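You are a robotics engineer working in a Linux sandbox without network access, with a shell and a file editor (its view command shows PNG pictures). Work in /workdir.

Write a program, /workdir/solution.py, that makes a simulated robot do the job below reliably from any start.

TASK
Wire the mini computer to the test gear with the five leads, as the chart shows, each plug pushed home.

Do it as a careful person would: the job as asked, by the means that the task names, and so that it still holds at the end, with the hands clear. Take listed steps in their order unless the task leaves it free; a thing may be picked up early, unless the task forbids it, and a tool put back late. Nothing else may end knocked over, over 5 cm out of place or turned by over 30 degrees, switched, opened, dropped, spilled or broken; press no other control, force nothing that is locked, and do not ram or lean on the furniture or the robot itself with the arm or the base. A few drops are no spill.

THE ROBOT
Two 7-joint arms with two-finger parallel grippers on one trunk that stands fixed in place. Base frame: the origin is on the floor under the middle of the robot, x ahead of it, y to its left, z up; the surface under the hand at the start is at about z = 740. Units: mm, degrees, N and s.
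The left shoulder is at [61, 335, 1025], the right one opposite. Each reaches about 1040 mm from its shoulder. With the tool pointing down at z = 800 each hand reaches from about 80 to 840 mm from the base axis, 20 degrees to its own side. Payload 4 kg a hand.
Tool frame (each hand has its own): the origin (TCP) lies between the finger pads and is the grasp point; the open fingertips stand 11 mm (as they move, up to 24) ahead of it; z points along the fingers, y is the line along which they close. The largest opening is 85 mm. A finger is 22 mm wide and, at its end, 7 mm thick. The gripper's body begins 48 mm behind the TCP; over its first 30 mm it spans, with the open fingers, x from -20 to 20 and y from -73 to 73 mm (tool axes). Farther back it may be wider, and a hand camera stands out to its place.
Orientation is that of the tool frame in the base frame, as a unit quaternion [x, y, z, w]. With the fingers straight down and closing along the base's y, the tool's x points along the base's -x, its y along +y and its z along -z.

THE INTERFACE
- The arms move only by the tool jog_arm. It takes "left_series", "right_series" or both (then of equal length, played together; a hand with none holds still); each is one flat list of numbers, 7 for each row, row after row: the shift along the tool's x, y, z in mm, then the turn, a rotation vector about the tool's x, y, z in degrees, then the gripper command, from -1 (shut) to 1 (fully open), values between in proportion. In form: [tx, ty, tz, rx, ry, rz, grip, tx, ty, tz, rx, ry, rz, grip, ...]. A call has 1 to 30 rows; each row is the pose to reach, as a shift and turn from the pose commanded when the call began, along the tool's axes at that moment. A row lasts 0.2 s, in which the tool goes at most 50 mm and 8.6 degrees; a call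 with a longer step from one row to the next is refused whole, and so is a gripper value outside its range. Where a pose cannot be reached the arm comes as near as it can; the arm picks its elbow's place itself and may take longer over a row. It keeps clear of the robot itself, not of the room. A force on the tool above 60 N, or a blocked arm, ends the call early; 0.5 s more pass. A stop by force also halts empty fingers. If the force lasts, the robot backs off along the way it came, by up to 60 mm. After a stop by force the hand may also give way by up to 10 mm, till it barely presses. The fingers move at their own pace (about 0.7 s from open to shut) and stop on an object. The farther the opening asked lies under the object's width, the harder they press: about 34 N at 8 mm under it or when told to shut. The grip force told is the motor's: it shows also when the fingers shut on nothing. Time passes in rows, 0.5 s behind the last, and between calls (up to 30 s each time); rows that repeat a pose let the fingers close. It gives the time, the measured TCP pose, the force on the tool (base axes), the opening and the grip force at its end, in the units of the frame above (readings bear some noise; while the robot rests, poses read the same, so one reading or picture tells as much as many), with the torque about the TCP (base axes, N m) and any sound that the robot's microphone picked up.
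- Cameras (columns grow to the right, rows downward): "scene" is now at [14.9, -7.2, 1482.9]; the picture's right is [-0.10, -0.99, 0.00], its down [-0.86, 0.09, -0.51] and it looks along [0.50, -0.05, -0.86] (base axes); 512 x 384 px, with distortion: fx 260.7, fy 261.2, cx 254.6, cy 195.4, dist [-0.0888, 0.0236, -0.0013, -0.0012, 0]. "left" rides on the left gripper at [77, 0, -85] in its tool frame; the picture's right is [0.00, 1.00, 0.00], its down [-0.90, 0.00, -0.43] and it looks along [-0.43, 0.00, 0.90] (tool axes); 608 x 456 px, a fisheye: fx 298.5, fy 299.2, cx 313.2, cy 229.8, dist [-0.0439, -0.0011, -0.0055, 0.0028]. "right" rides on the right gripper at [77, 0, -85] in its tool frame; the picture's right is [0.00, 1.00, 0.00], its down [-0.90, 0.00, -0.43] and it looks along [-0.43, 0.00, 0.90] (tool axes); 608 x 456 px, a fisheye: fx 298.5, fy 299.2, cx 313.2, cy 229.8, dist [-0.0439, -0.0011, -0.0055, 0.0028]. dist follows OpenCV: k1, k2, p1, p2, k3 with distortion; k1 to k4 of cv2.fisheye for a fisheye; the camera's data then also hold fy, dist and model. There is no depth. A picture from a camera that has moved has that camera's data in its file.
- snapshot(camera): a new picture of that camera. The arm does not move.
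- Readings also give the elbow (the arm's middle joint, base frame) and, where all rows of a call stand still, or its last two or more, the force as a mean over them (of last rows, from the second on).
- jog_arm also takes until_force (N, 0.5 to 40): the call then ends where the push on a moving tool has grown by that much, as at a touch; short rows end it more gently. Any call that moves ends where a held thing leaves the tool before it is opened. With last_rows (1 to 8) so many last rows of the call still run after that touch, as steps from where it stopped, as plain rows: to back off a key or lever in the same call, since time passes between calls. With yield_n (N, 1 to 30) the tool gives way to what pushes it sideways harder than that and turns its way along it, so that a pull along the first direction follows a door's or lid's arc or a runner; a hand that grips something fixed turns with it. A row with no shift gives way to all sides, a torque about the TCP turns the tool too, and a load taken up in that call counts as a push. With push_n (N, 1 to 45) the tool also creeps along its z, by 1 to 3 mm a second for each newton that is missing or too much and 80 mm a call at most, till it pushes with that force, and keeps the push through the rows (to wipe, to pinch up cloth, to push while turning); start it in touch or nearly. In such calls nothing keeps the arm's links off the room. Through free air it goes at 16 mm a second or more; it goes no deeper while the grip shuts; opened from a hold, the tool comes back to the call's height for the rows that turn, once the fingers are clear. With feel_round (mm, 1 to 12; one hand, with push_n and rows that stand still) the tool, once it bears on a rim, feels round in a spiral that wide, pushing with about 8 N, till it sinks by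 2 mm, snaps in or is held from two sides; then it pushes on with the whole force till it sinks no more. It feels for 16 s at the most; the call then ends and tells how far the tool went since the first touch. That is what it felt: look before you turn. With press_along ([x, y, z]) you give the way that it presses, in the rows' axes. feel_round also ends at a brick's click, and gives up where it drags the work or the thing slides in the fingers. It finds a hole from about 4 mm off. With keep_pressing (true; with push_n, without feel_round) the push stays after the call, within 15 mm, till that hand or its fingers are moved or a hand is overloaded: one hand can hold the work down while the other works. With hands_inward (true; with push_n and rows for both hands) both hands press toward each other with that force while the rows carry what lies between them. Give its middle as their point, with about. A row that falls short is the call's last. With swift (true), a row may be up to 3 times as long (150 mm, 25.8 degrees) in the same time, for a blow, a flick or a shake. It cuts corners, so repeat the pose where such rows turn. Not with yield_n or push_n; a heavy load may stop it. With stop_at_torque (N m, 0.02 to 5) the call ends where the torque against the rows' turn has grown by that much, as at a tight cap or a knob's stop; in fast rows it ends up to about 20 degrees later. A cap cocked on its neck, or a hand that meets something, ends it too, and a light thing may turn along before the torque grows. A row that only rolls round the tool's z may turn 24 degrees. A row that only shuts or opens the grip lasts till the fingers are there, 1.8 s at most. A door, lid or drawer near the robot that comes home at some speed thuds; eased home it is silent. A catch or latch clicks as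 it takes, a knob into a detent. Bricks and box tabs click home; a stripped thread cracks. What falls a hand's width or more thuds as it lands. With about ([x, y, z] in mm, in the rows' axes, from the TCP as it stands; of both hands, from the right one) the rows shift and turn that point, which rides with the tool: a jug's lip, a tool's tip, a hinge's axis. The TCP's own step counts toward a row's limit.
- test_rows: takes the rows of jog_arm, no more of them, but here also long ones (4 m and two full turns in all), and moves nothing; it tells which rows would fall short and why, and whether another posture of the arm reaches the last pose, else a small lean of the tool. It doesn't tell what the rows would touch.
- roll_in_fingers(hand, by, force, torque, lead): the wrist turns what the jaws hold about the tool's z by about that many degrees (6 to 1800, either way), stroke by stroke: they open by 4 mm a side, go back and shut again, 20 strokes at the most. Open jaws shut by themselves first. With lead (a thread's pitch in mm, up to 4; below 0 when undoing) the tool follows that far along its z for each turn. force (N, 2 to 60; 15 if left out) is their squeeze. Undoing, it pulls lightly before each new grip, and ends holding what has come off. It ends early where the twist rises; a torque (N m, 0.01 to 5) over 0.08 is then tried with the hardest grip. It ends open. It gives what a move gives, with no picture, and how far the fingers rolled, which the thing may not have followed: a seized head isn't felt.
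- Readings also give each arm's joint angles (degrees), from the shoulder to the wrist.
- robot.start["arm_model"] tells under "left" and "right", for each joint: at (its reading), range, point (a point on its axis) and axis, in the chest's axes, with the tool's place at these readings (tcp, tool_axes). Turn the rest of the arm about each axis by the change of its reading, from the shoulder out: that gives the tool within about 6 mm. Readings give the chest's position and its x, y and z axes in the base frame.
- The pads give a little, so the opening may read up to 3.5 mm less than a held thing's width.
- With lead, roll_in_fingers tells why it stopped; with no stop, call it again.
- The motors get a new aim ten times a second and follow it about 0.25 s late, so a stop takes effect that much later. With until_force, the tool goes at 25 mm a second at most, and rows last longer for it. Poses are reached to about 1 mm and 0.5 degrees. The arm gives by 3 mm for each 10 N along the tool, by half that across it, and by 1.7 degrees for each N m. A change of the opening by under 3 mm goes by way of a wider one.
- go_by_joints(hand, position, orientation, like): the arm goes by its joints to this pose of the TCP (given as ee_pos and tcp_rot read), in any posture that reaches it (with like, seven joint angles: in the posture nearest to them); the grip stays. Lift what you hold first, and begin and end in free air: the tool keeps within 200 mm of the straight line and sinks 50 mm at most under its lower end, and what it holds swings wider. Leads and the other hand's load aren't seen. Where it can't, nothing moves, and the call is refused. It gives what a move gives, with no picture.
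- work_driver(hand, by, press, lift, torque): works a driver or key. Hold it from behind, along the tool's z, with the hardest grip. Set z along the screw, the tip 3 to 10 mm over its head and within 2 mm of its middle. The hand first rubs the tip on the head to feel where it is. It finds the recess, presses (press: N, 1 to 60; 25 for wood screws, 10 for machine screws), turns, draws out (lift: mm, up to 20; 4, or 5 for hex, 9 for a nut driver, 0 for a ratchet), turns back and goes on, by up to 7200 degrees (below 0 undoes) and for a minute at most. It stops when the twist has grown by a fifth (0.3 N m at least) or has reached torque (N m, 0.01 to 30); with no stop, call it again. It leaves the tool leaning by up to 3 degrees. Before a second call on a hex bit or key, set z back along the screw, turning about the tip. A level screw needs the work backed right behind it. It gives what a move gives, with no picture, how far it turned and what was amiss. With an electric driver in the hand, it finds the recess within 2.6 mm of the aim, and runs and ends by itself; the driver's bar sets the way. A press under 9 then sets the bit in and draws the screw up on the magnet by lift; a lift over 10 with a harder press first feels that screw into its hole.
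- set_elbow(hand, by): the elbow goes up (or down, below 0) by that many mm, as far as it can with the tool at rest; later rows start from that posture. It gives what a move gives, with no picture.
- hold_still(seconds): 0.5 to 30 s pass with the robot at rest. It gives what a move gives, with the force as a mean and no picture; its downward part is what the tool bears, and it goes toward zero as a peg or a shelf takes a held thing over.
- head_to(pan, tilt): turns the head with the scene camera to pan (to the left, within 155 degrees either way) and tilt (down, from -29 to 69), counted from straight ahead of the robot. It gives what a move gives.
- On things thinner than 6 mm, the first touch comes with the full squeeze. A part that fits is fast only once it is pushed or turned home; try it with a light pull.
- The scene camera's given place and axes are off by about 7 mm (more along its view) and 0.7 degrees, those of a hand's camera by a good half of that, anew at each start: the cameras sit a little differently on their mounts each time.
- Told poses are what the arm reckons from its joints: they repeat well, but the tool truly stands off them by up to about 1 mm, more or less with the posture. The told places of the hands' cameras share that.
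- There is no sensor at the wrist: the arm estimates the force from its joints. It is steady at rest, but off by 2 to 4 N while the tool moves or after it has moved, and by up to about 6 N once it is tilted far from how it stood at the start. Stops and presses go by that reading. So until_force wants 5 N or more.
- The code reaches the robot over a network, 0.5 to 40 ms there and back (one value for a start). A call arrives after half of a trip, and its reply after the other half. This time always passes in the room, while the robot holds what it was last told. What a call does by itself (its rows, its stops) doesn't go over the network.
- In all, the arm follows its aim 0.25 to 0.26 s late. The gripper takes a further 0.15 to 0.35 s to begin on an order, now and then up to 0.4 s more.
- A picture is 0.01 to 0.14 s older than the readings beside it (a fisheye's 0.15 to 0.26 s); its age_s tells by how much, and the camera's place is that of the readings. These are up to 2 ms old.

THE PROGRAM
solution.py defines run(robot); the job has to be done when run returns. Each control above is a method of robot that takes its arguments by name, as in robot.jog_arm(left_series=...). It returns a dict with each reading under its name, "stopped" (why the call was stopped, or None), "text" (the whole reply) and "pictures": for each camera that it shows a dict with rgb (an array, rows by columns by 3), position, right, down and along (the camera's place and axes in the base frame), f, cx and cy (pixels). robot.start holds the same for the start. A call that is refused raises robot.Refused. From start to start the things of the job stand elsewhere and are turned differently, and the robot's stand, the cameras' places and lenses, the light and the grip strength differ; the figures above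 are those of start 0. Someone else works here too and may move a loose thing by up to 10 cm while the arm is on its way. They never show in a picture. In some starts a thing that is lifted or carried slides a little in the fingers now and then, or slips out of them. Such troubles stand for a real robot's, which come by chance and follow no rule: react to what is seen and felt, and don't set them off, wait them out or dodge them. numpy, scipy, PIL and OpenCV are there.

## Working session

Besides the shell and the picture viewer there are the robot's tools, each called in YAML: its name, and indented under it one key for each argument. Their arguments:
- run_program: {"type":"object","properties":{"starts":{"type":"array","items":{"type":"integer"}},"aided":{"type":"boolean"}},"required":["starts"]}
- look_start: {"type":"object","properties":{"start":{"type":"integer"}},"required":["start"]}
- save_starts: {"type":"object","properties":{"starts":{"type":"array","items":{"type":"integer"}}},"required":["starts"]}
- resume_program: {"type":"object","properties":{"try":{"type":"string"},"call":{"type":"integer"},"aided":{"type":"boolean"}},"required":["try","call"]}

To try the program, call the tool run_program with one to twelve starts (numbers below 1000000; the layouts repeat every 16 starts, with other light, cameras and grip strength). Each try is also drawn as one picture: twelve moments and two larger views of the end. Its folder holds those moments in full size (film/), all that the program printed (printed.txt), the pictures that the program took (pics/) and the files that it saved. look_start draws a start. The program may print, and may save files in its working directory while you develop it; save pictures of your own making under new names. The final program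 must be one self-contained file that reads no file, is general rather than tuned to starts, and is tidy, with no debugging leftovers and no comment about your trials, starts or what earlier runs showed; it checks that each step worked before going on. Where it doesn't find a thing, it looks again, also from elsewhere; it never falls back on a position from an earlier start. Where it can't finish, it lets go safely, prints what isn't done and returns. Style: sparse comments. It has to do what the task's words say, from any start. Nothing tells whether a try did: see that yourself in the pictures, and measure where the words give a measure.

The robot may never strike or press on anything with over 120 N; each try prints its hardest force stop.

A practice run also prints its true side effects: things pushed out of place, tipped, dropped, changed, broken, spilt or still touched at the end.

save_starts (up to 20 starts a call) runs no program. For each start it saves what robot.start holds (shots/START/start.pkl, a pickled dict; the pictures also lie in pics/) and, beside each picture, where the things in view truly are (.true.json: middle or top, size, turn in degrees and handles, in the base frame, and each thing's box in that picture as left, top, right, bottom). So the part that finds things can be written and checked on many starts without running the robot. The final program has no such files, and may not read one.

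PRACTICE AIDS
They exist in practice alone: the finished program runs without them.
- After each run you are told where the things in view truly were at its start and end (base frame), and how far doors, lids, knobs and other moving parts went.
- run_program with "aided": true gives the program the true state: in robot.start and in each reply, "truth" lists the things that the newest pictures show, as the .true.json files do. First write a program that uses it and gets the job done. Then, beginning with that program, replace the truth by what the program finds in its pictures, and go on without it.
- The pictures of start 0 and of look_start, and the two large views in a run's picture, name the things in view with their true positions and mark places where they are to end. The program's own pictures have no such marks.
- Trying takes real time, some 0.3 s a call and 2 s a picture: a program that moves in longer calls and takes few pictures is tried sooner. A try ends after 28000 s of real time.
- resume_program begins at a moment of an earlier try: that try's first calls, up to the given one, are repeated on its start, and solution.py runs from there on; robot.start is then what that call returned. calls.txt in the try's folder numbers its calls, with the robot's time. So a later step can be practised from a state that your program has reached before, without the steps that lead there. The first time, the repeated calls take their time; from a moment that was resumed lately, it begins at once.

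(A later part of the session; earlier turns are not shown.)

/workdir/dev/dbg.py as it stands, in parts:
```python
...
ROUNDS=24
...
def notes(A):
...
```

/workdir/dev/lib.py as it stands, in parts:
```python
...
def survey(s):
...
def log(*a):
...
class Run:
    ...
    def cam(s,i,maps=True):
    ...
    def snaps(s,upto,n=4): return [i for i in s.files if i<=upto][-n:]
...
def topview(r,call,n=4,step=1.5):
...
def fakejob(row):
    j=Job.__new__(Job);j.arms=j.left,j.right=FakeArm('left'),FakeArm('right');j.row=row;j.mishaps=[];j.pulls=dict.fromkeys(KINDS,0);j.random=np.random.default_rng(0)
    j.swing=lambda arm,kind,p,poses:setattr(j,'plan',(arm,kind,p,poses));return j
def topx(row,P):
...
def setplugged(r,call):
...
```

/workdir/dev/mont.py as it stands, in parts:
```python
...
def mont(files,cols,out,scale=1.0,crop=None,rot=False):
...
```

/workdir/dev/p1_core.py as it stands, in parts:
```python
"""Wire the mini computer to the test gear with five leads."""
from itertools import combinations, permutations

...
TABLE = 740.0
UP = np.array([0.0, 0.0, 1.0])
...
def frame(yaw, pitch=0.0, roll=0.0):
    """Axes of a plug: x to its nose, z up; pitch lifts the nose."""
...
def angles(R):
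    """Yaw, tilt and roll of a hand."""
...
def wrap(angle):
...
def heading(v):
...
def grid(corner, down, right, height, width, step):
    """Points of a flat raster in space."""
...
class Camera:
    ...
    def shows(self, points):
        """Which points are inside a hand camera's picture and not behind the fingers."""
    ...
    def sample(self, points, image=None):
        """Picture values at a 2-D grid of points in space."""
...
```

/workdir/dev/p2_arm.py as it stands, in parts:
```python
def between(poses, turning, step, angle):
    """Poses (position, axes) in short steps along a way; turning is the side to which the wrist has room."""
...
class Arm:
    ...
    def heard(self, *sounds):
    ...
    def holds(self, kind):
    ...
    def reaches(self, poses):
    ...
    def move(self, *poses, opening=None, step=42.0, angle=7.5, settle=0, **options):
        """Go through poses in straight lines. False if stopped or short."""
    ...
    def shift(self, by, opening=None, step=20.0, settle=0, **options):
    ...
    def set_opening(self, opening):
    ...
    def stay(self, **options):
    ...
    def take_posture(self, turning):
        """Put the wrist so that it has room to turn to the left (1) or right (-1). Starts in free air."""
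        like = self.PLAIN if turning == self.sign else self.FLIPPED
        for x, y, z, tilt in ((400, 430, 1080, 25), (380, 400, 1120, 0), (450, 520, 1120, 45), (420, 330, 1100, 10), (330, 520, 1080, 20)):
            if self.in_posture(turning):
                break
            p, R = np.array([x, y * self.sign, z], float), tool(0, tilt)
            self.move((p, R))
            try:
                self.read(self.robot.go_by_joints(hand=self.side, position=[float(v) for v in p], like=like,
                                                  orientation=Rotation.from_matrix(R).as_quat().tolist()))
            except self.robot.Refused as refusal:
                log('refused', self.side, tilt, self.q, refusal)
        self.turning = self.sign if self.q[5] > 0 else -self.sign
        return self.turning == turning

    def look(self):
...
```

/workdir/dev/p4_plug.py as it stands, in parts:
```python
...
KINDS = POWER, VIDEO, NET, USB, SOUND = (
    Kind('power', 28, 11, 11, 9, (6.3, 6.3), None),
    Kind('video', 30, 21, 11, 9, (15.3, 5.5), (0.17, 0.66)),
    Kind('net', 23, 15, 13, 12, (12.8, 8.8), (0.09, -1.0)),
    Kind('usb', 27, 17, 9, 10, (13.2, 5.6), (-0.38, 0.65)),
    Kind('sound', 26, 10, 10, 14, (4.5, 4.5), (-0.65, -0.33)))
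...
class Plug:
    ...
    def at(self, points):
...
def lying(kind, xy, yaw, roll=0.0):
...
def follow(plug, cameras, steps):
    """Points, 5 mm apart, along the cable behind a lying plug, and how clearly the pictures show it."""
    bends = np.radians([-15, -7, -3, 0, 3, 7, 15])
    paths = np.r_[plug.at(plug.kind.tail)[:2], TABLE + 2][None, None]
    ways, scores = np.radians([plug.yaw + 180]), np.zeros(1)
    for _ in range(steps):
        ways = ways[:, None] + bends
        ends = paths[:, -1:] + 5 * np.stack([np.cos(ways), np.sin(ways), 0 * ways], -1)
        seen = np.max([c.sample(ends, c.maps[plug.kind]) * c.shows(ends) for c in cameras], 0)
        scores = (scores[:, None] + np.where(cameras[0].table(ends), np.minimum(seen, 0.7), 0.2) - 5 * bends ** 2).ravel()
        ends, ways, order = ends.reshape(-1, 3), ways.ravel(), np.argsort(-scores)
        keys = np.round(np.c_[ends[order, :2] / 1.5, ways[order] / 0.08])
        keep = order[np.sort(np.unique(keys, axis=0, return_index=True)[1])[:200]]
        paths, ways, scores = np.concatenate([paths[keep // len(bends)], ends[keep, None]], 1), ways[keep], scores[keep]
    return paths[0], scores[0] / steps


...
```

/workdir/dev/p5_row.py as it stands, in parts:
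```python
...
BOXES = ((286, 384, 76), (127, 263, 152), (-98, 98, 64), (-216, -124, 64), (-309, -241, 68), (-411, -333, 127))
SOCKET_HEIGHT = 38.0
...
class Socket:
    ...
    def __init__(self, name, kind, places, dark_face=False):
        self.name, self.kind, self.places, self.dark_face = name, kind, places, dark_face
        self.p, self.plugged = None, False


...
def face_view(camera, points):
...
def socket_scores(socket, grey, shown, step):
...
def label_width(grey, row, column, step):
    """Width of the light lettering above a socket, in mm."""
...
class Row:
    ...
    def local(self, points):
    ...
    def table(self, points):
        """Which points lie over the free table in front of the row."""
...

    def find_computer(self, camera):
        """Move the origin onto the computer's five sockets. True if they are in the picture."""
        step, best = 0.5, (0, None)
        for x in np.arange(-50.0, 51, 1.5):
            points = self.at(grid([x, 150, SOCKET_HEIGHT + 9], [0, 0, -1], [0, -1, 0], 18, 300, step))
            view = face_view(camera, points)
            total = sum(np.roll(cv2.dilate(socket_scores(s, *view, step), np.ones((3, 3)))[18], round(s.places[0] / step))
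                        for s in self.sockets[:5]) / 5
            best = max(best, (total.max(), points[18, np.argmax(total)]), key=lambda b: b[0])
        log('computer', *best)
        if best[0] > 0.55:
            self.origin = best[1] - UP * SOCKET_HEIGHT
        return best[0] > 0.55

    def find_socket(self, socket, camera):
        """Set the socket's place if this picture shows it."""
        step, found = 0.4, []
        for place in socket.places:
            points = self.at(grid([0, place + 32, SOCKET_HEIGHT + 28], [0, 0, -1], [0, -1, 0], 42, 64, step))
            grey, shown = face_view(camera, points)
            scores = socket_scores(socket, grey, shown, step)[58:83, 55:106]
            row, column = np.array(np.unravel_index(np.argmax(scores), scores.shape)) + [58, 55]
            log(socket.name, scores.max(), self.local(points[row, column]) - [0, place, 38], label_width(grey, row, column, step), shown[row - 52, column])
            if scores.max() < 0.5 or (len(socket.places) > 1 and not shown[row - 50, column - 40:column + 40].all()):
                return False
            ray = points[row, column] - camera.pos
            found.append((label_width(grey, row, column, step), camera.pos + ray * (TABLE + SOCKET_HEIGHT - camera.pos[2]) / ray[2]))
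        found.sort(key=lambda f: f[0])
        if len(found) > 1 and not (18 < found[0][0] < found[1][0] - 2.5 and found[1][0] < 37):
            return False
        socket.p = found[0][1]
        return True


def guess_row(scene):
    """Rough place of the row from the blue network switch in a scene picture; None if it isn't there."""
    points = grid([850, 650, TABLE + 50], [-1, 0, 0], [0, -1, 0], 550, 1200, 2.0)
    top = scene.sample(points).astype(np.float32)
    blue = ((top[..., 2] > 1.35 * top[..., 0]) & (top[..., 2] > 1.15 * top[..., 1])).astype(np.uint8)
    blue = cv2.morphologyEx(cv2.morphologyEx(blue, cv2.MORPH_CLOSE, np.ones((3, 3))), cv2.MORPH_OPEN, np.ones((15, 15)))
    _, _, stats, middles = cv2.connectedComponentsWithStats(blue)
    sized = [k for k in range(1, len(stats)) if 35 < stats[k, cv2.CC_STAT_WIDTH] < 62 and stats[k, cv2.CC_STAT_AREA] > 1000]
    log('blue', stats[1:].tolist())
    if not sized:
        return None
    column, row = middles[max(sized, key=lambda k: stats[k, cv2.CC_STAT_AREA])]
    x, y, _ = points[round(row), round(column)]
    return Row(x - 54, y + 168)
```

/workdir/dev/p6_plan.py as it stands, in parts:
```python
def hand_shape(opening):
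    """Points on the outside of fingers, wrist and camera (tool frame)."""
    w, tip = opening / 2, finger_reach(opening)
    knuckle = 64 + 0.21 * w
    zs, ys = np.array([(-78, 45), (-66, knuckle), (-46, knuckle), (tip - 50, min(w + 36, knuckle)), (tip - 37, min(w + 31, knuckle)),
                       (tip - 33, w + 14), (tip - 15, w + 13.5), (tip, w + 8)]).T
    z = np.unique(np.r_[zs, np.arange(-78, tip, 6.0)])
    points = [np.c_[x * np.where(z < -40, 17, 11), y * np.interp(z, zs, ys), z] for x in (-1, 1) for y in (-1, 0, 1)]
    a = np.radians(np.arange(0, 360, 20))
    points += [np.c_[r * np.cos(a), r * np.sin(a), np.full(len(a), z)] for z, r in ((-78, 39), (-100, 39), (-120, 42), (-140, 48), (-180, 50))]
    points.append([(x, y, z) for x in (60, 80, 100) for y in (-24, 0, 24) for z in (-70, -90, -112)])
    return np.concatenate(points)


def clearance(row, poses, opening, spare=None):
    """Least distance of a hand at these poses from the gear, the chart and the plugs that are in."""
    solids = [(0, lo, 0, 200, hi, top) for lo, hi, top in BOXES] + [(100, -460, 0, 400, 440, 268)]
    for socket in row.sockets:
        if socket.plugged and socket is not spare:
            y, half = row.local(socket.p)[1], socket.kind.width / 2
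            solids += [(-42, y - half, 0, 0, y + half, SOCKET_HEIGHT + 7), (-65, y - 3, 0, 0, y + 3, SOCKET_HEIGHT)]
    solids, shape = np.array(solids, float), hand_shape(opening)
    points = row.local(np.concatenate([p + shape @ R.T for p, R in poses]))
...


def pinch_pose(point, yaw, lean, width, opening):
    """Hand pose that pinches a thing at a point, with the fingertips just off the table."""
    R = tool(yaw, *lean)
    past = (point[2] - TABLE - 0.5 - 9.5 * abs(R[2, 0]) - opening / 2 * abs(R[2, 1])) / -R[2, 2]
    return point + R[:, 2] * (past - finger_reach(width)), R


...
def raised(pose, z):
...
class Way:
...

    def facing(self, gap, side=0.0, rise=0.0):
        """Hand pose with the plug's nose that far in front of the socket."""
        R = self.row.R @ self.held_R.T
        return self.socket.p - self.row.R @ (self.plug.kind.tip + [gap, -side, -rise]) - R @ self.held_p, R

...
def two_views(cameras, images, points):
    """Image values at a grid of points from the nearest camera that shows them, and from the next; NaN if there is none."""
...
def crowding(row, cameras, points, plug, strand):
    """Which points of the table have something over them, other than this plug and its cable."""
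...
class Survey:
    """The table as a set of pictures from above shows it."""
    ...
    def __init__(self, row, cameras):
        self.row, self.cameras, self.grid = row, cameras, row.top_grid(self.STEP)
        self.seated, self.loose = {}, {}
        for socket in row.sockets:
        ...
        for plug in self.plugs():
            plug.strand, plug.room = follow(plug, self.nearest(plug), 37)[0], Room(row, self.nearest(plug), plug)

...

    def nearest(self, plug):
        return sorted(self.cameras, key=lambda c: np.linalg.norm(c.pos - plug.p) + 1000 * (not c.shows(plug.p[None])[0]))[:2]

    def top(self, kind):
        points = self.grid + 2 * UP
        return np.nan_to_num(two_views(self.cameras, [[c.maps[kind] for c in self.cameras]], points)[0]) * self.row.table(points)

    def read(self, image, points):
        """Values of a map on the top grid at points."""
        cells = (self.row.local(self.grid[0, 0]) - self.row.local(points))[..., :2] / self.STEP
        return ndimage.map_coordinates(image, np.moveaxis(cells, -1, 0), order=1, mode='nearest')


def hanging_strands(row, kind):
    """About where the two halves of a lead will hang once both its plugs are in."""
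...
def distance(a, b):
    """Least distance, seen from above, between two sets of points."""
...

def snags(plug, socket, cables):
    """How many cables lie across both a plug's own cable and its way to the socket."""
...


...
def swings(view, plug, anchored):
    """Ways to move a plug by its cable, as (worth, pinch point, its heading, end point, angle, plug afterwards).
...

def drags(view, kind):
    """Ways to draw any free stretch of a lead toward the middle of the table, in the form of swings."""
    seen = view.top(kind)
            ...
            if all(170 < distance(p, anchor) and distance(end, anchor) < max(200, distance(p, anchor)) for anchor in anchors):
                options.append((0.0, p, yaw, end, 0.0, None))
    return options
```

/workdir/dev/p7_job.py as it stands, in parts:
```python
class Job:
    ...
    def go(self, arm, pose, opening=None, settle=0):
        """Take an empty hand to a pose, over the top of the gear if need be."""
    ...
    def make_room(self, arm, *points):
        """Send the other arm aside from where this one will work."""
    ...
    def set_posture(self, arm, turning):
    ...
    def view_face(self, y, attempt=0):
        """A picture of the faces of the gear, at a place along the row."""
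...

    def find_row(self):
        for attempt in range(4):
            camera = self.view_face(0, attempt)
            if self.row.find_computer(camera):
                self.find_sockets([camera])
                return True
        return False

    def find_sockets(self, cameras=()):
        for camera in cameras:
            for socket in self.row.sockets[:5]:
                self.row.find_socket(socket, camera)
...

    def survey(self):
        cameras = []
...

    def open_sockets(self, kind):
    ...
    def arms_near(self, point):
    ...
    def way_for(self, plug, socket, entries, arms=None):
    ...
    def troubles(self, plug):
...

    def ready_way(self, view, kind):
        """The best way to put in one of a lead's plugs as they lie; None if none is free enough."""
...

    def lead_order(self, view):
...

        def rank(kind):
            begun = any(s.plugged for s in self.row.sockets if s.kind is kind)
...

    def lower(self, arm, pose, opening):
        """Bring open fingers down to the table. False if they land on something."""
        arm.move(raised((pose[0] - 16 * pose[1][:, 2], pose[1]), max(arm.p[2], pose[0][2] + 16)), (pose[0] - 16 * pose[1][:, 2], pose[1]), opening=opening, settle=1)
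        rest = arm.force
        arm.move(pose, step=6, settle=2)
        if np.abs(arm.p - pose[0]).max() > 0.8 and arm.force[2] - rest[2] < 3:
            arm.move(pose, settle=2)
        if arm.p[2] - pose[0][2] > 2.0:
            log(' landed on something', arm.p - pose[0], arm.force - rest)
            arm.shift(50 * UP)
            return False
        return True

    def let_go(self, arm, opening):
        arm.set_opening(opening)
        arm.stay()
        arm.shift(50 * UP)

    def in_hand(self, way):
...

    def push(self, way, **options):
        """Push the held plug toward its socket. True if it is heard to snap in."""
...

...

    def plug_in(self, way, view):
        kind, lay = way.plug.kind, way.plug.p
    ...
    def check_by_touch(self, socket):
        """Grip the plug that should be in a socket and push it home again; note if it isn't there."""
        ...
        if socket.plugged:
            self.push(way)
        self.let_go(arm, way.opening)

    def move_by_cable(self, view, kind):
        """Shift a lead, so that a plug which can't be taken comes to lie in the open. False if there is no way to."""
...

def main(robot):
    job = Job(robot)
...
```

View /workdir/view/a.png

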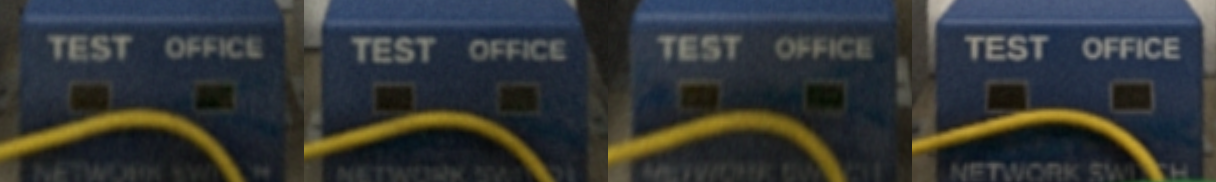

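```bash
cd /workdir/dev && python3 - <<'EOF'
def sub(f,a,b,n=1):
    s=open(f).read();assert a in s,(f,a);open(f,'w').write(s.replace(a,b) if n==0 else s.replace(a,b,n))
def cut(f,a,b,new):
    s=open(f).read();i=s.index(a);j=s.index(b,i) if b else len(s);open(f,'w').write(s[:i]+new+s[j:])
sub('p2_arm.py',"((400, 430, 1080, 25), (380, 400, 1120, 0), (450, 520, 1120, 45), (420, 330, 1100, 10), (330, 520, 1080, 20))","((420, 330, 1100, 10), (400, 430, 1080, 25), (380, 400, 1120, 0), (450, 520, 1120, 45), (420, 330, 1100, 10))")
# sockets
sub('p5_row.py',"self.p, self.plugged = None, False","self.p, self.plugged, self.misses = None, False, 0")
cut('p5_row.py',"    def find_computer(","def guess_row",'''    def find_computer(self, camera):
        """Move the origin onto the computer's five sockets. True if they are in the picture."""
        step, best = 0.5, (0, None)
        for x in np.arange(-50.0, 51, 1.0):
            points = self.at(grid([x, 150, SOCKET_HEIGHT + 9], [0, 0, -1], [0, -1, 0], 18, 300, step))
            view = face_view(camera, points)
            total = sum(np.roll(cv2.dilate(socket_scores(s, *view, step), np.ones((1, 3)))[18], round(s.places[0] / step))
                        for s in self.sockets[:5]) / 5
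            best = max(best, (total.max(), points[18, np.argmax(total)]), key=lambda b: b[0])
        log('computer', *best)
        if best[0] < 0.55:
            return False
        self.origin = best[1] - UP * SOCKET_HEIGHT
        found = [self.spot(s, s.places[0], camera) for s in self.sockets[:5]]
        self.origin += np.median([p - self.at([0, s.places[0], SOCKET_HEIGHT]) for s, (_, p, _) in zip(self.sockets, found)], 0)
        for socket in self.sockets[:5]:
            socket.p = self.at([0, socket.places[0], SOCKET_HEIGHT])
        return True

    def spot(self, socket, place, camera):
        """How well a picture shows such a socket near a place, where, and how wide its label is (0 if hidden)."""
        step = 0.4
        points = self.at(grid([0, place + 32, SOCKET_HEIGHT + 28], [0, 0, -1], [0, -1, 0], 42, 64, step))
        grey, shown = face_view(camera, points)
        scores = socket_scores(socket, grey, shown, step)[55:86, 60:101]
        row, column = np.array(np.unravel_index(np.argmax(scores), scores.shape)) + [55, 60]
        ray = points[row, column] - camera.pos
        label = label_width(grey, row, column, step) * shown[row - 50, column - 40:column + 40].all()
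        log(' socket', socket.name, scores.max(), self.local(points[row, column]) - [0, place, 38], label)
        return scores.max(), camera.pos + ray * (TABLE + SOCKET_HEIGHT - camera.pos[2]) / ray[2], label

    def find_socket(self, socket, camera, least):
        """Set the socket's place if this picture shows it at least that clearly."""
        found = sorted((self.spot(socket, place, camera) for place in socket.places), key=lambda f: f[2])
        if min(f[0] for f in found) > least and (len(found) == 1 or 18 < found[0][2] < found[1][2] - 2.5 < 35):
            socket.p = found[0][1]


''')
cut('p7_job.py',"    def find_row(self)","    def survey(self)",'''    def find_row(self):
        return any(self.row.find_computer(self.view_face(0, attempt)) for attempt in range(4))

    def find_sockets(self):
        for socket in sorted(self.row.sockets, key=lambda s: (s.places[0] < 0, abs(s.places[0]))):
            for attempt, least in enumerate((0.5, 0.45, 0.38, 0.33)):
                if socket.p is None:
                    self.row.find_socket(socket, self.view_face(np.mean(socket.places), attempt + socket.misses), least)
        log('sockets', [None if s.p is None else s.p[:2].round(1).tolist() for s in self.row.sockets])

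''')
# hand, solids
sub('p6_plan.py',"np.where(z < -40, 17, 11)","np.where(z < -40, 20, 11)")
sub('p6_plan.py',"solids = [(0, lo, 0, 200, hi, top) for lo, hi, top in BOXES]","solids = [(0, lo - 4, 0, 200, hi + 4, top + 1) for lo, hi, top in BOXES]")
sub('p6_plan.py',"solids += [(-42, y - half, 0, 0, y + half, SOCKET_HEIGHT + 7), (-65, y - 3, 0, 0, y + 3, SOCKET_HEIGHT)]",
    "solids += [(-socket.kind.length - 2, y - half, 0, 0, y + half, SOCKET_HEIGHT + 7), (-46, y - 3, 0, 0, y + 3, SOCKET_HEIGHT + 2)]")
sub('p6_plan.py',"opening / 2 * abs(R[2, 1])) / -R[2, 2]","(opening / 2 + 3) * abs(R[2, 1])) / -R[2, 2]")
sub('p6_plan.py',"follow(plug, self.nearest(plug), 37)[0]","follow(plug, self.nearest(plug), 46)[0]")
sub('p4_plug.py',"""        seen = np.max([c.sample(ends, c.maps[plug.kind]) * c.shows(ends) for c in cameras], 0)
""","""        seen = np.max([c.sample(ends, c.maps[plug.kind]) * c.shows(ends) for c in cameras], 0)
        agreed = np.min([np.maximum(c.sample(ends, image), ~c.shows(ends)) for c, image in zip(cameras, wide)], 0)
        seen *= 0.5 + np.minimum(agreed, 0.5)
""")
sub('p4_plug.py',"""    for _ in range(steps):
""","""    wide = [cv2.dilate(c.maps[plug.kind], np.ones((7, 7))) for c in cameras]
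    for _ in range(steps):
""")
cut('p6_plan.py',"def snags(","def drags(",'''def course(plug):
    """Points from a plug's nose along its cable."""
    return np.r_[plug.at([[x, 0, 0] for x in np.arange(plug.kind.tip[0], plug.kind.tail[0], -5)]), plug.strand]


def hindrance(row, first, plug, socket):
    """How much a finished lead of the kind first would be in the way of taking a plug to its socket."""
    cables, way = hanging_strands(row, first), np.linspace(plug.p, socket.p, 80)
    close = np.interp(row.local(plug.p)[0], [-150, -90], [0, 1])
    crossing = [cable for cable in cables if distance(cable, course(plug)[:-8]) < 7]
    hooks = sum(distance(cable, way) < 7 for cable in crossing)
    covered = np.interp(min(distance(cable, plug.p) for cable in cables), [18, 45], [1.5, 0])
    hemmed = np.interp(min(distance(cable[:10], plug.p) for cable in cables), [45, 80], [2, 0])
    return covered + hemmed + hooks * (1 + 1.5 * close) + len(crossing) * close


def on_top(view, plug, other):
    """Above 0 where a plug and its cable lie over another's, below 0 where they lie under them."""
    points = np.array([p for p in course(plug) if distance(p, course(other)) < 4]).reshape(-1, 3)
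    return float(np.sum(view.read(view.top(plug.kind) - view.top(other.kind), points))) if len(points) else 0.0


def paired(row, plugs, sockets):
    """Plugs with the sockets that they reach without a twist in the lead."""
    if len(plugs) == 2:
        left = np.cross(UP, sum(plug.strand[20] - plug.strand[34] for plug in plugs))
        plugs = sorted(plugs, key=lambda plug: plug.strand[28:35].mean(0) @ left)
    return list(zip(plugs, sorted(sockets, key=lambda s: row.local(s.p)[1])))


class Pull:
    """Moving a lead by its cable: the places (point, heading) that the pinch goes through, and the plugs afterwards."""

    def __init__(self, worth, places, lift, plugs=()):
        self.worth, self.places, self.lift, self.plugs = worth, places, lift, plugs

    def poses(self, row, arm):
        """Side for the wrist and hand poses, or None if there is no room."""
        yaws = np.array([yaw for _, yaw in self.places])
        for turning in sorted((1, -1), key=lambda t: t != arm.turning):
            for lean in ((0, 0), (12, 0), (-12, 0), (0, 9), (0, -9), (24, 0), (-24, 0), (12, 9), (12, -9)):
                for start in sorted((wrap(yaws[0]), wrap(yaws[0] + 180)), key=lambda a: abs(wrap(a - 60 * turning))):
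                    wanted = turning * (wrap(start - 90 * turning) + 90 * turning + yaws - yaws[0])
                    within = np.clip(wanted, -24, 194)
                    if within[0] != wanted[0] or np.abs(within - wanted).max() > 30:
                        continue
                    low = [pinch_pose(p, turning * yaw, lean, 4, 14) for (p, _), yaw in zip(self.places, within)]
                    z = low[0][0][2]
                    poses = [low[0], *(raised(pose, z + self.lift) for pose in low), raised(low[-1], z + 4)]
                    if (clearance(row, low[:1], 14) > 3 and arm.reaches(poses + [raised(low[0], 940), raised(low[-1], 940)])
                            and clearance(row, between(poses, turning, 20, 10), 14) > 3):
                        return turning, poses
        return None


def pulls(view, plug, twin):
    """Ways to move a plug by its cable. The crease keeps its place on the cable, so one half of a lead
    swings about it; a lead with a loose twin can also be drawn by the crease, both plugs trailing."""
    row, kind, strand = view.row, plug.kind, plug.strand
    free = ndimage.distance_transform_edt(~crowding(row, view.cameras, view.grid, plug, strand)) * view.STEP
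    margin = ndimage.distance_transform_edt(row.table(view.grid)) * view.STEP
    own, pivot = cv2.dilate(view.top(kind), np.ones((3, 3))), strand[38]
    others = [course(other)[:7] for other in view.plugs() if other is not plug]
    fixed = np.concatenate([np.full((1, 3), 1e4)] + [c for k in KINDS if view.done(k) for c in hanging_strands(row, k)])

    def openness(after):
        body = after.at([[x, 0, 0] for x in (kind.grip - 12, kind.grip, kind.grip + 12, kind.tip[0])])
        edge = view.read(margin, body).min()
        return min(view.read(free, body).min() - kind.width / 2, 20) + 0.2 * min(edge, 60) - 100 * (edge < 14)

    options = []
    for k in range(2, 45, 2):
        p, yaw = strand[k], heading(strand[k - 2] - strand[k + 2])
        spare = min(view.read(free, p + grid([-12, 10, 0], [1, 0, 0], [0, -1, 0], 24, 20, 2.0) @ frame(yaw).T).min(), 6)
        if view.read(own, strand[k - 1:k + 2]).min() < 0.35 or spare < 1:
            continue
        for angle in (10, -10, 16, -16, 23, -23, 31, -31, 40, -40, 50, -50, 62, -62) if k < 28 else ():
            arc = np.array([pivot + (p - pivot) @ frame(angle * t).T for t in np.linspace(0, 1, 9)])
            ahead = heading(arc[-1] - pivot)
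            after = lying(kind, arc[-1] + (5 * k - kind.tail[0]) * frame(ahead)[:, 0], ahead)
            swept = np.linspace(plug.p, after.p, 12)[3:]
            worth = (openness(after) + spare - 0.6 * k - 0.1 * abs(angle) - 6 * (view.read(free, arc[2:]).min() < 8)
                     - 15 * sum(distance(swept, other) < kind.width for other in others) - 20 * (distance(after.p, plug.p) < 28))
            turned = wrap(ahead - yaw)
            options.append(Pull(worth, [(p, yaw), (arc[4], yaw + turned / 2), (arc[-1], yaw + turned)], 16 + 1.5 * k, [after]))
        if twin is None or k < 30:
            continue
        middle = (plug.at(kind.tail) + twin.at(kind.tail)) / 2 * [1, 1, 0] + p[2] * UP
        course_now = heading(middle - strand[42])
        for course_then in row.yaw + np.sign(wrap(course_now - row.yaw)) * np.array([20, 35, 50, 62, 75]):
            for back in (30, 60, 90, 120, 160):
                angle, ahead = wrap(course_then - course_now), frame(course_then)[:, 0]
                places = [(middle + (p - middle) @ frame(angle * t).T - s * back * ahead, yaw + angle * t)
                          for t, s in ((0, 0), (0.5, 0.15), (0.9, 0.5), (1, 1))]
                after = [lying(kind, q.at(kind.tail) - (back + kind.tail[0]) * ahead, course_then) for q in (plug, twin)]
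                track = np.concatenate([np.linspace(a[0], b[0], 12) for a, b in zip(places, places[1:])])
                worth = (min(map(openness, after)) + spare - 0.3 * abs(k - 42) - 0.03 * back - 0.05 * abs(angle) - 25 * (distance(track, fixed) < 12)
                         - 100 * (view.read(margin, np.array([places[-1][0], middle - (back + 200) * ahead])).min() < 12))
                options.append(Pull(worth, places, 45, after))
    return options


''')
sub('p6_plan.py','''toward the middle of the table, in the form of swings."""''','''toward the middle of the table."""''')
sub('p6_plan.py',"options.append((0.0, p, yaw, end, 0.0, None))","options.append(Pull(-30.0, [(p, yaw), (end, yaw)], 40))")
sub('p6_plan.py','''    def nearest(self, plug):''','''    def done(self, kind):
        return all(s.plugged for s in self.row.sockets if s.kind is kind)

    def nearest(self, plug):''')
cut('p6_plan.py',"    def top(self, kind)","    def read(",'''    def top(self, kind):
        if kind not in self.tops:
            points = self.grid + 2 * UP
            self.tops[kind] = np.nan_to_num(two_views(self.cameras, [[c.maps[kind] for c in self.cameras]], points)[0]) * self.row.table(points)
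        return self.tops[kind]

''')
sub('p6_plan.py',"self.seated, self.loose = {}, {}","self.seated, self.loose, self.tops = {}, {}, {}")
cut('p7_job.py',"    def ready_way(self","        def rank(kind)",'''    def takeable(self, plug):
        return any(self.way_for(plug, socket, [(4.5, 0)]) for socket in self.open_sockets(plug.kind))

    def safe_first(self, plug, twin):
        """Whether the twin can still be taken once this plug is in; it about keeps its distance from the gear."""
        x, twin_x = self.row.local(plug.p)[0], self.row.local(twin.p)[0]
        return twin_x < -100 or (twin_x < min(-58, x + 10) and self.takeable(twin))

    def ready_way(self, view, kind, choosy):
        """The best way to put in one of a lead's plugs as they lie; None if none is free enough."""
        options, sockets, plugs = [], self.open_sockets(kind), view.loose[kind]
        if choosy and len(plugs) != sum(s.kind is kind and not s.plugged for s in self.row.sockets):
            return None
        for plug, socket in paired(self.row, plugs, sockets) if len(plugs) == len(sockets) else product(plugs, sockets):
            twins = [twin for twin in plugs if twin is not plug]
            if self.troubles(plug) < 2 and not (choosy and twins and not self.safe_first(plug, twins[0])):
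                way = self.way_for(plug, socket, plug.room.entries)
                if way:
                    outer = any(self.row.local(twin.p)[0] > self.row.local(plug.p)[0] for twin in twins)
                    options.append((30 * self.troubles(plug) - 20 * plug.score + 0.5 * abs(way.entry) + 25 * outer, way))
        return min(options, key=lambda o: o[0])[1] if options else None

    def lead_order(self, view):
        """A half-done lead first, then the order in which finished leads lie least in the way of the others."""
        kinds = [kind for kind in KINDS if self.open_sockets(kind)]
        harm = {}
        for first, later in permutations(kinds, 2):
            harm[first, later] = sum(hindrance(self.row, first, *pair) for pair in paired(self.row, view.loose[later], self.open_sockets(later)))
            harm[first, later] += 2.5 * np.clip(sum(on_top(view, a, b) for a, b in product(view.loose[later], view.loose[first])), 0, 1)
        order = min(permutations(kinds), key=lambda order: sum(harm[pair] for pair in combinations(order, 2)))
        log(' order', [k.name for k in order], sum(harm[pair] for pair in combinations(order, 2)))

''')
sub('p1_core.py',"combinations, permutations","combinations, permutations, product")
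cut('p7_job.py',"    def lower(self","    def let_go(",'''    def lower(self, arm, pose, opening):
        """Bring open fingers down to the table. False if they land on something."""
        above = pose[0] - 16 * pose[1][:, 2], pose[1]
        arm.move(raised(above, max(arm.p[2], above[0][2])), opening=opening)
        guard = {'until_force': 15} if clearance(self.row, [pose, above], opening) < 14 else {}
        clear = arm.move(above, settle=1, **guard)
        rest = arm.force
        if clear:
            arm.move(pose, step=6, settle=2)
            if np.abs(arm.p - pose[0]).max() > 0.8 and arm.force[2] - rest[2] < 3:
                arm.move(pose, settle=2)
        if arm.p[2] - pose[0][2] > 2.0:
            log(' landed on something', clear, arm.p - pose[0], arm.force - rest)
            arm.shift(50 * UP)
            return False
        return True

''')
cut('p7_job.py',"    def push(self","    def plug_in(",'''    def push(self, way, force, **options):
        """Push the held plug toward its socket. True if it is heard to snap in."""
        arm = way.arm
        arm.stay(push_n=force, press_along=(arm.R.T @ self.row.R[:, 0]).tolist(),
                 about=(way.held_p + way.held_R @ way.plug.kind.tip).tolist(), **options)
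        log(' push', force, arm.p - way.facing(0)[0], arm.force, notes(arm))
        return arm.heard('snap', 'click')

    def press_in(self, way):
        """Feel for the socket and push the plug home."""
        arm, kind = way.arm, way.plug.kind
        for rise in (0, 3.5, -3.5):
            pose = way.facing(4, rise)
            arm.move(pose, step=10, settle=2)
            if np.abs(arm.p - pose[0]).max() > 0.7:
                arm.move(pose, settle=2)
            if self.push(way, 14, feel_round=4):
                return True
            if (arm.p - way.facing(0)[0]) @ self.row.R[:, 0] > 0.6 * kind.nose and self.push(way, 24):
                return True
            arm.move(way.facing(10), step=5)
            if not arm.holds(kind):
                break
        return False

''')
sub('p6_plan.py',"def facing(self, gap, side=0.0, rise=0.0)","def facing(self, gap, rise=0.0)")
sub('p6_plan.py',"[gap, -side, -rise]","[gap, 0, -rise]")
sub('p7_job.py',"            self.push(way)\n","            self.push(way, 18)\n")
cut('p7_job.py',"    def move_by_cable(","def main(",'''    def best_pull(self, view, kind):
        """A pull that brings a plug of this lead into the open, with its arm and poses; None if there is none."""
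        plugs = view.loose[kind]
        options = drags(view, kind)
        for plug in plugs:
            options += pulls(view, plug, next((twin for twin in plugs if twin is not plug), None))
        noise = self.random.normal(0, 0.5 + 2 * self.pulls[kind], len(options))
        for k in np.argsort([-pull.worth for pull in options] - noise):
            pull = options[k]
            after = sorted(pull.plugs, key=lambda plug: -self.row.local(plug.p)[0])
            if len(after) == 1 and len(plugs) == 2:
                if not self.safe_first(after[0], max(plugs, key=lambda plug: distance(plug.strand, pull.places[0][0]))):
                    continue
            if pull.worth < -60 or (after and (self.row.local(after[0].p)[0] > -48 or not self.takeable(after[0]))):
                continue
            for arm in self.arms_near(pull.places[0][0]):
                plan = pull.poses(self.row, arm)
                if plan:
                    log('PULL', kind.name, arm.side, pull.worth, pull.lift, pull.places[0], pull.places[-1], [(p.p[:2].round(), round(p.yaw)) for p in after])
                    return (arm, kind, pull.places[0][0], *plan)
        return None

    def pull(self, arm, kind, spot, turning, poses):
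        grasp, *rest = poses
        self.pulls[kind] += 1
        self.make_room(arm, spot, rest[-1][0])
        if not (self.set_posture(arm, turning) and self.go(arm, raised(grasp, grasp[0][2] + 58), 14, settle=2)):
            return
        camera = self.look(arm)
        axes = frame(angles(grasp[1])[0])
        strip = camera.sample(spot + grid([-7, 8, 0], [1, 0, 0], [0, -1, 0], 14, 16, 0.5) @ axes.T, camera.maps[kind]).mean(0)
        strip = ndimage.gaussian_filter1d(strip, 3)
        aside = (8 - 0.5 * np.argmax(strip)) * axes[:, 1]
        log(' cable', strip.max(), aside)
        if strip.max() > 0.3 and self.lower(arm, (grasp[0] + aside, grasp[1]), 14):
            arm.set_opening(0)
            arm.stay()
            log(' pinched', arm.width)
            if 0.8 < arm.width < 7.5:
                arm.move(*rest, step=14, angle=5)
                log(' drawn', arm.width, arm.force, notes(arm))
            self.let_go(arm, 18)

    def next_step(self, view):
        """Put in one plug, or move a lead so that one can be taken. False if neither can be done."""
        for kind in self.lead_order(view):
            way = self.ready_way(view, kind, choosy=self.pulls[kind] < 4)
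            plan = None if way else self.best_pull(view, kind)
            if plan:
                self.pull(*plan)
                return True
            way = way or self.ready_way(view, kind, choosy=False)
            if way:
                self.plug_in(way, view)
                return True
        return False

    def work(self):
        if not self.start():
            return
        for _ in range(ROUNDS):
            if any(s.p is None for s in self.row.sockets):
                self.find_sockets()
            view = self.survey()
            if any(arm.popped for arm in self.arms):
                log('POP')
                self.left.popped = self.right.popped = False
                for socket in view.seated:
                    self.check_by_touch(socket)
            elif all(s.plugged for s in self.row.sockets) or not self.next_step(view):
                break


''')
sub('lib.py',"j.swing=lambda arm,kind,p,poses:setattr(j,'plan',(arm,kind,p,poses));return j","j.pull=lambda arm,kind,p,turning,poses:setattr(j,'plan',(arm,kind,p,poses,turning));j.plug_in=lambda w,v:setattr(j,'way',w);return j")
EOF
cat > t31.py <<'EOF'
from lib import *
ims=[]
for arg in sys.argv[1:]:
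  name,calls=arg.split(':');r=Run(name)
  for s in r.row.sockets:
      if s.p is None:s.p=r.row.at([0,s.places[0],38])
  for call in map(int,calls.split(',')):
    setplugged(r,call);im=topview(r,call)
    t=time.time();v=Survey(r.row,[r.cam(i) for i in r.snaps(call)]);t1=time.time()-t
    j=fakejob(r.row);j.plan=j.way=None
    print('==',name,call);j.next_step(v);w=j.way
    print('way',w and (w.socket.name,w.plug.p,w.entry,w.lean),j.plan and j.plan[4],'t %.1f %.1f'%(t1,time.time()-t))
    for p in v.plugs():cv2.polylines(im,[topx(r.row,course(p))],False,(0,0,255),1)
    if j.plan:cv2.polylines(im,[topx(r.row,np.array([p for p,R in j.plan[3]]))],False,(255,0,255),2);cv2.circle(im,topx(r.row,j.plan[2]),4,(255,0,255),2)
    if w:cv2.arrowedLine(im,topx(r.row,w.plug.p),topx(r.row,w.socket.p),(255,255,255),1)
    ims.append(im)
mont(ims,2,'/workdir/view/a.png')
EOF
python3 t31.py 013_start0:42 013_start1:41 013_start2:41,159,294 013_start3:41,154 013_start4:50,134,220,330 013_start5:41 2>&1 | cut -c1-250
```

```text
== 013_start0 42
 order ['sound', 'usb', 'net', 'power', 'video'] 6.77
PULL sound right 20.4 45 (array([ 359.31, -418.46,  742.  ]), np.float64(-17.254970959484975)) (array([ 250.  , -456.09,  742.  ]), np.float64(-34.618445368981924)) [(array([ 412., -295.]), 50), (array([ 372., -278.]), 50)]
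way None 1 t 2.9 5.1
== 013_start1 41
 order ['sound', 'usb', 'net', 'video', 'power'] 7.32
way ('test speaker INPUT', array([ 487.72, -130.53,  744.98]), 0, (10, -13)) None t 3.0 3.3
== 013_start2 41
 order ['sound', 'net', 'power', 'video', 'usb'] 13.01
PULL sound right 7.93 45 (array([ 421.84, -361.72,  742.  ]), np.float64(150.79836833239997)) (array([ 296. , -386.9,  742. ]), np.float64(121.03549119157785)) [(array([ 424., -195.]), 62), (array([ 391., -200.]), 62)]
way None -1 t 2.5 4.6
== 013_start2 159
 order ['net', 'power', 'video'] 3.27
PULL net right -18.88 45 (array([ 441.7 , -170.84,  742.  ]), np.float64(160.3949721090307)) (array([ 241.92, -193.81,  742.  ]), np.float64(116.29235549594702)) [(array([407., -29.]), 50), (array([359., -22.]), 50)]
way None 1 t 2.4 6.8
== 013_start2 294
 order ['power', 'net', 'video'] 3.28
way ('computer POWER', array([389.59, 299.82, 745.4 ]), 0, (10, 0)) None t 2.3 2.3
== 013_start3 41
 order ['net', 'power', 'video', 'sound', 'usb'] 10.03
way ('network switch TEST', array([435.47,  48.07, 746.48]), 0, (10, -13)) None t 2.9 3.0
== 013_start3 154
 order ['power', 'video', 'net'] 3.93
way ('computer NET', array([401.7 ,  -4.17, 746.46]), 8, (10, -7)) None t 2.3 2.3
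== 013_start4 50
 order ['power', 'sound', 'net', 'video', 'usb'] 9.94
PULL power left 28.79 45 (array([402.14,  37.25, 742.  ]), np.float64(109.02768080883396)) (array([239.88,   2.14, 742.  ]), np.float64(75.49689365308438)) [(array([412., 141.]), 50), (array([371., 124.]), 50)]
way None 1 t 4.1 6.8
== 013_start4 134
 order ['sound', 'net', 'video', 'power', 'usb'] 7.42
PULL power left 32.75 19.0 (array([434.13, 235.09, 742.  ]), 28.66860856395412) (array([385.79, 157.25, 742.  ]), -47.34029743525137) [(array([408., 133.]), -47)]
way None 1 t 3.4 5.7
== 013_start4 220
 order ['sound', 'net', 'video'] 4.5
PULL sound right -30.0 40 (array([ 434., -226.,  742.]), np.float32(65.78324)) (array([ 374., -166.,  742.]), np.float32(65.78324)) []
way None 1 t 2.8 8.2
== 013_start4 330
 order ['sound', 'net'] 3.5
PULL sound right 19.8 31.0 (array([ 414.58, -144.89,  742.  ]), 45.379939902773266) (array([300.09, -69.33, 742.  ]), 87.57630616578746) [(array([303.,   3.]), 88)]
way None 1 t 1.0 4.7
== 013_start5 41
 order ['power', 'video', 'sound', 'usb', 'net'] 12.45
way ('computer POWER', array([393.11, 291.85, 745.42]), 0, (10, 0)) None t 4.2 4.6
```

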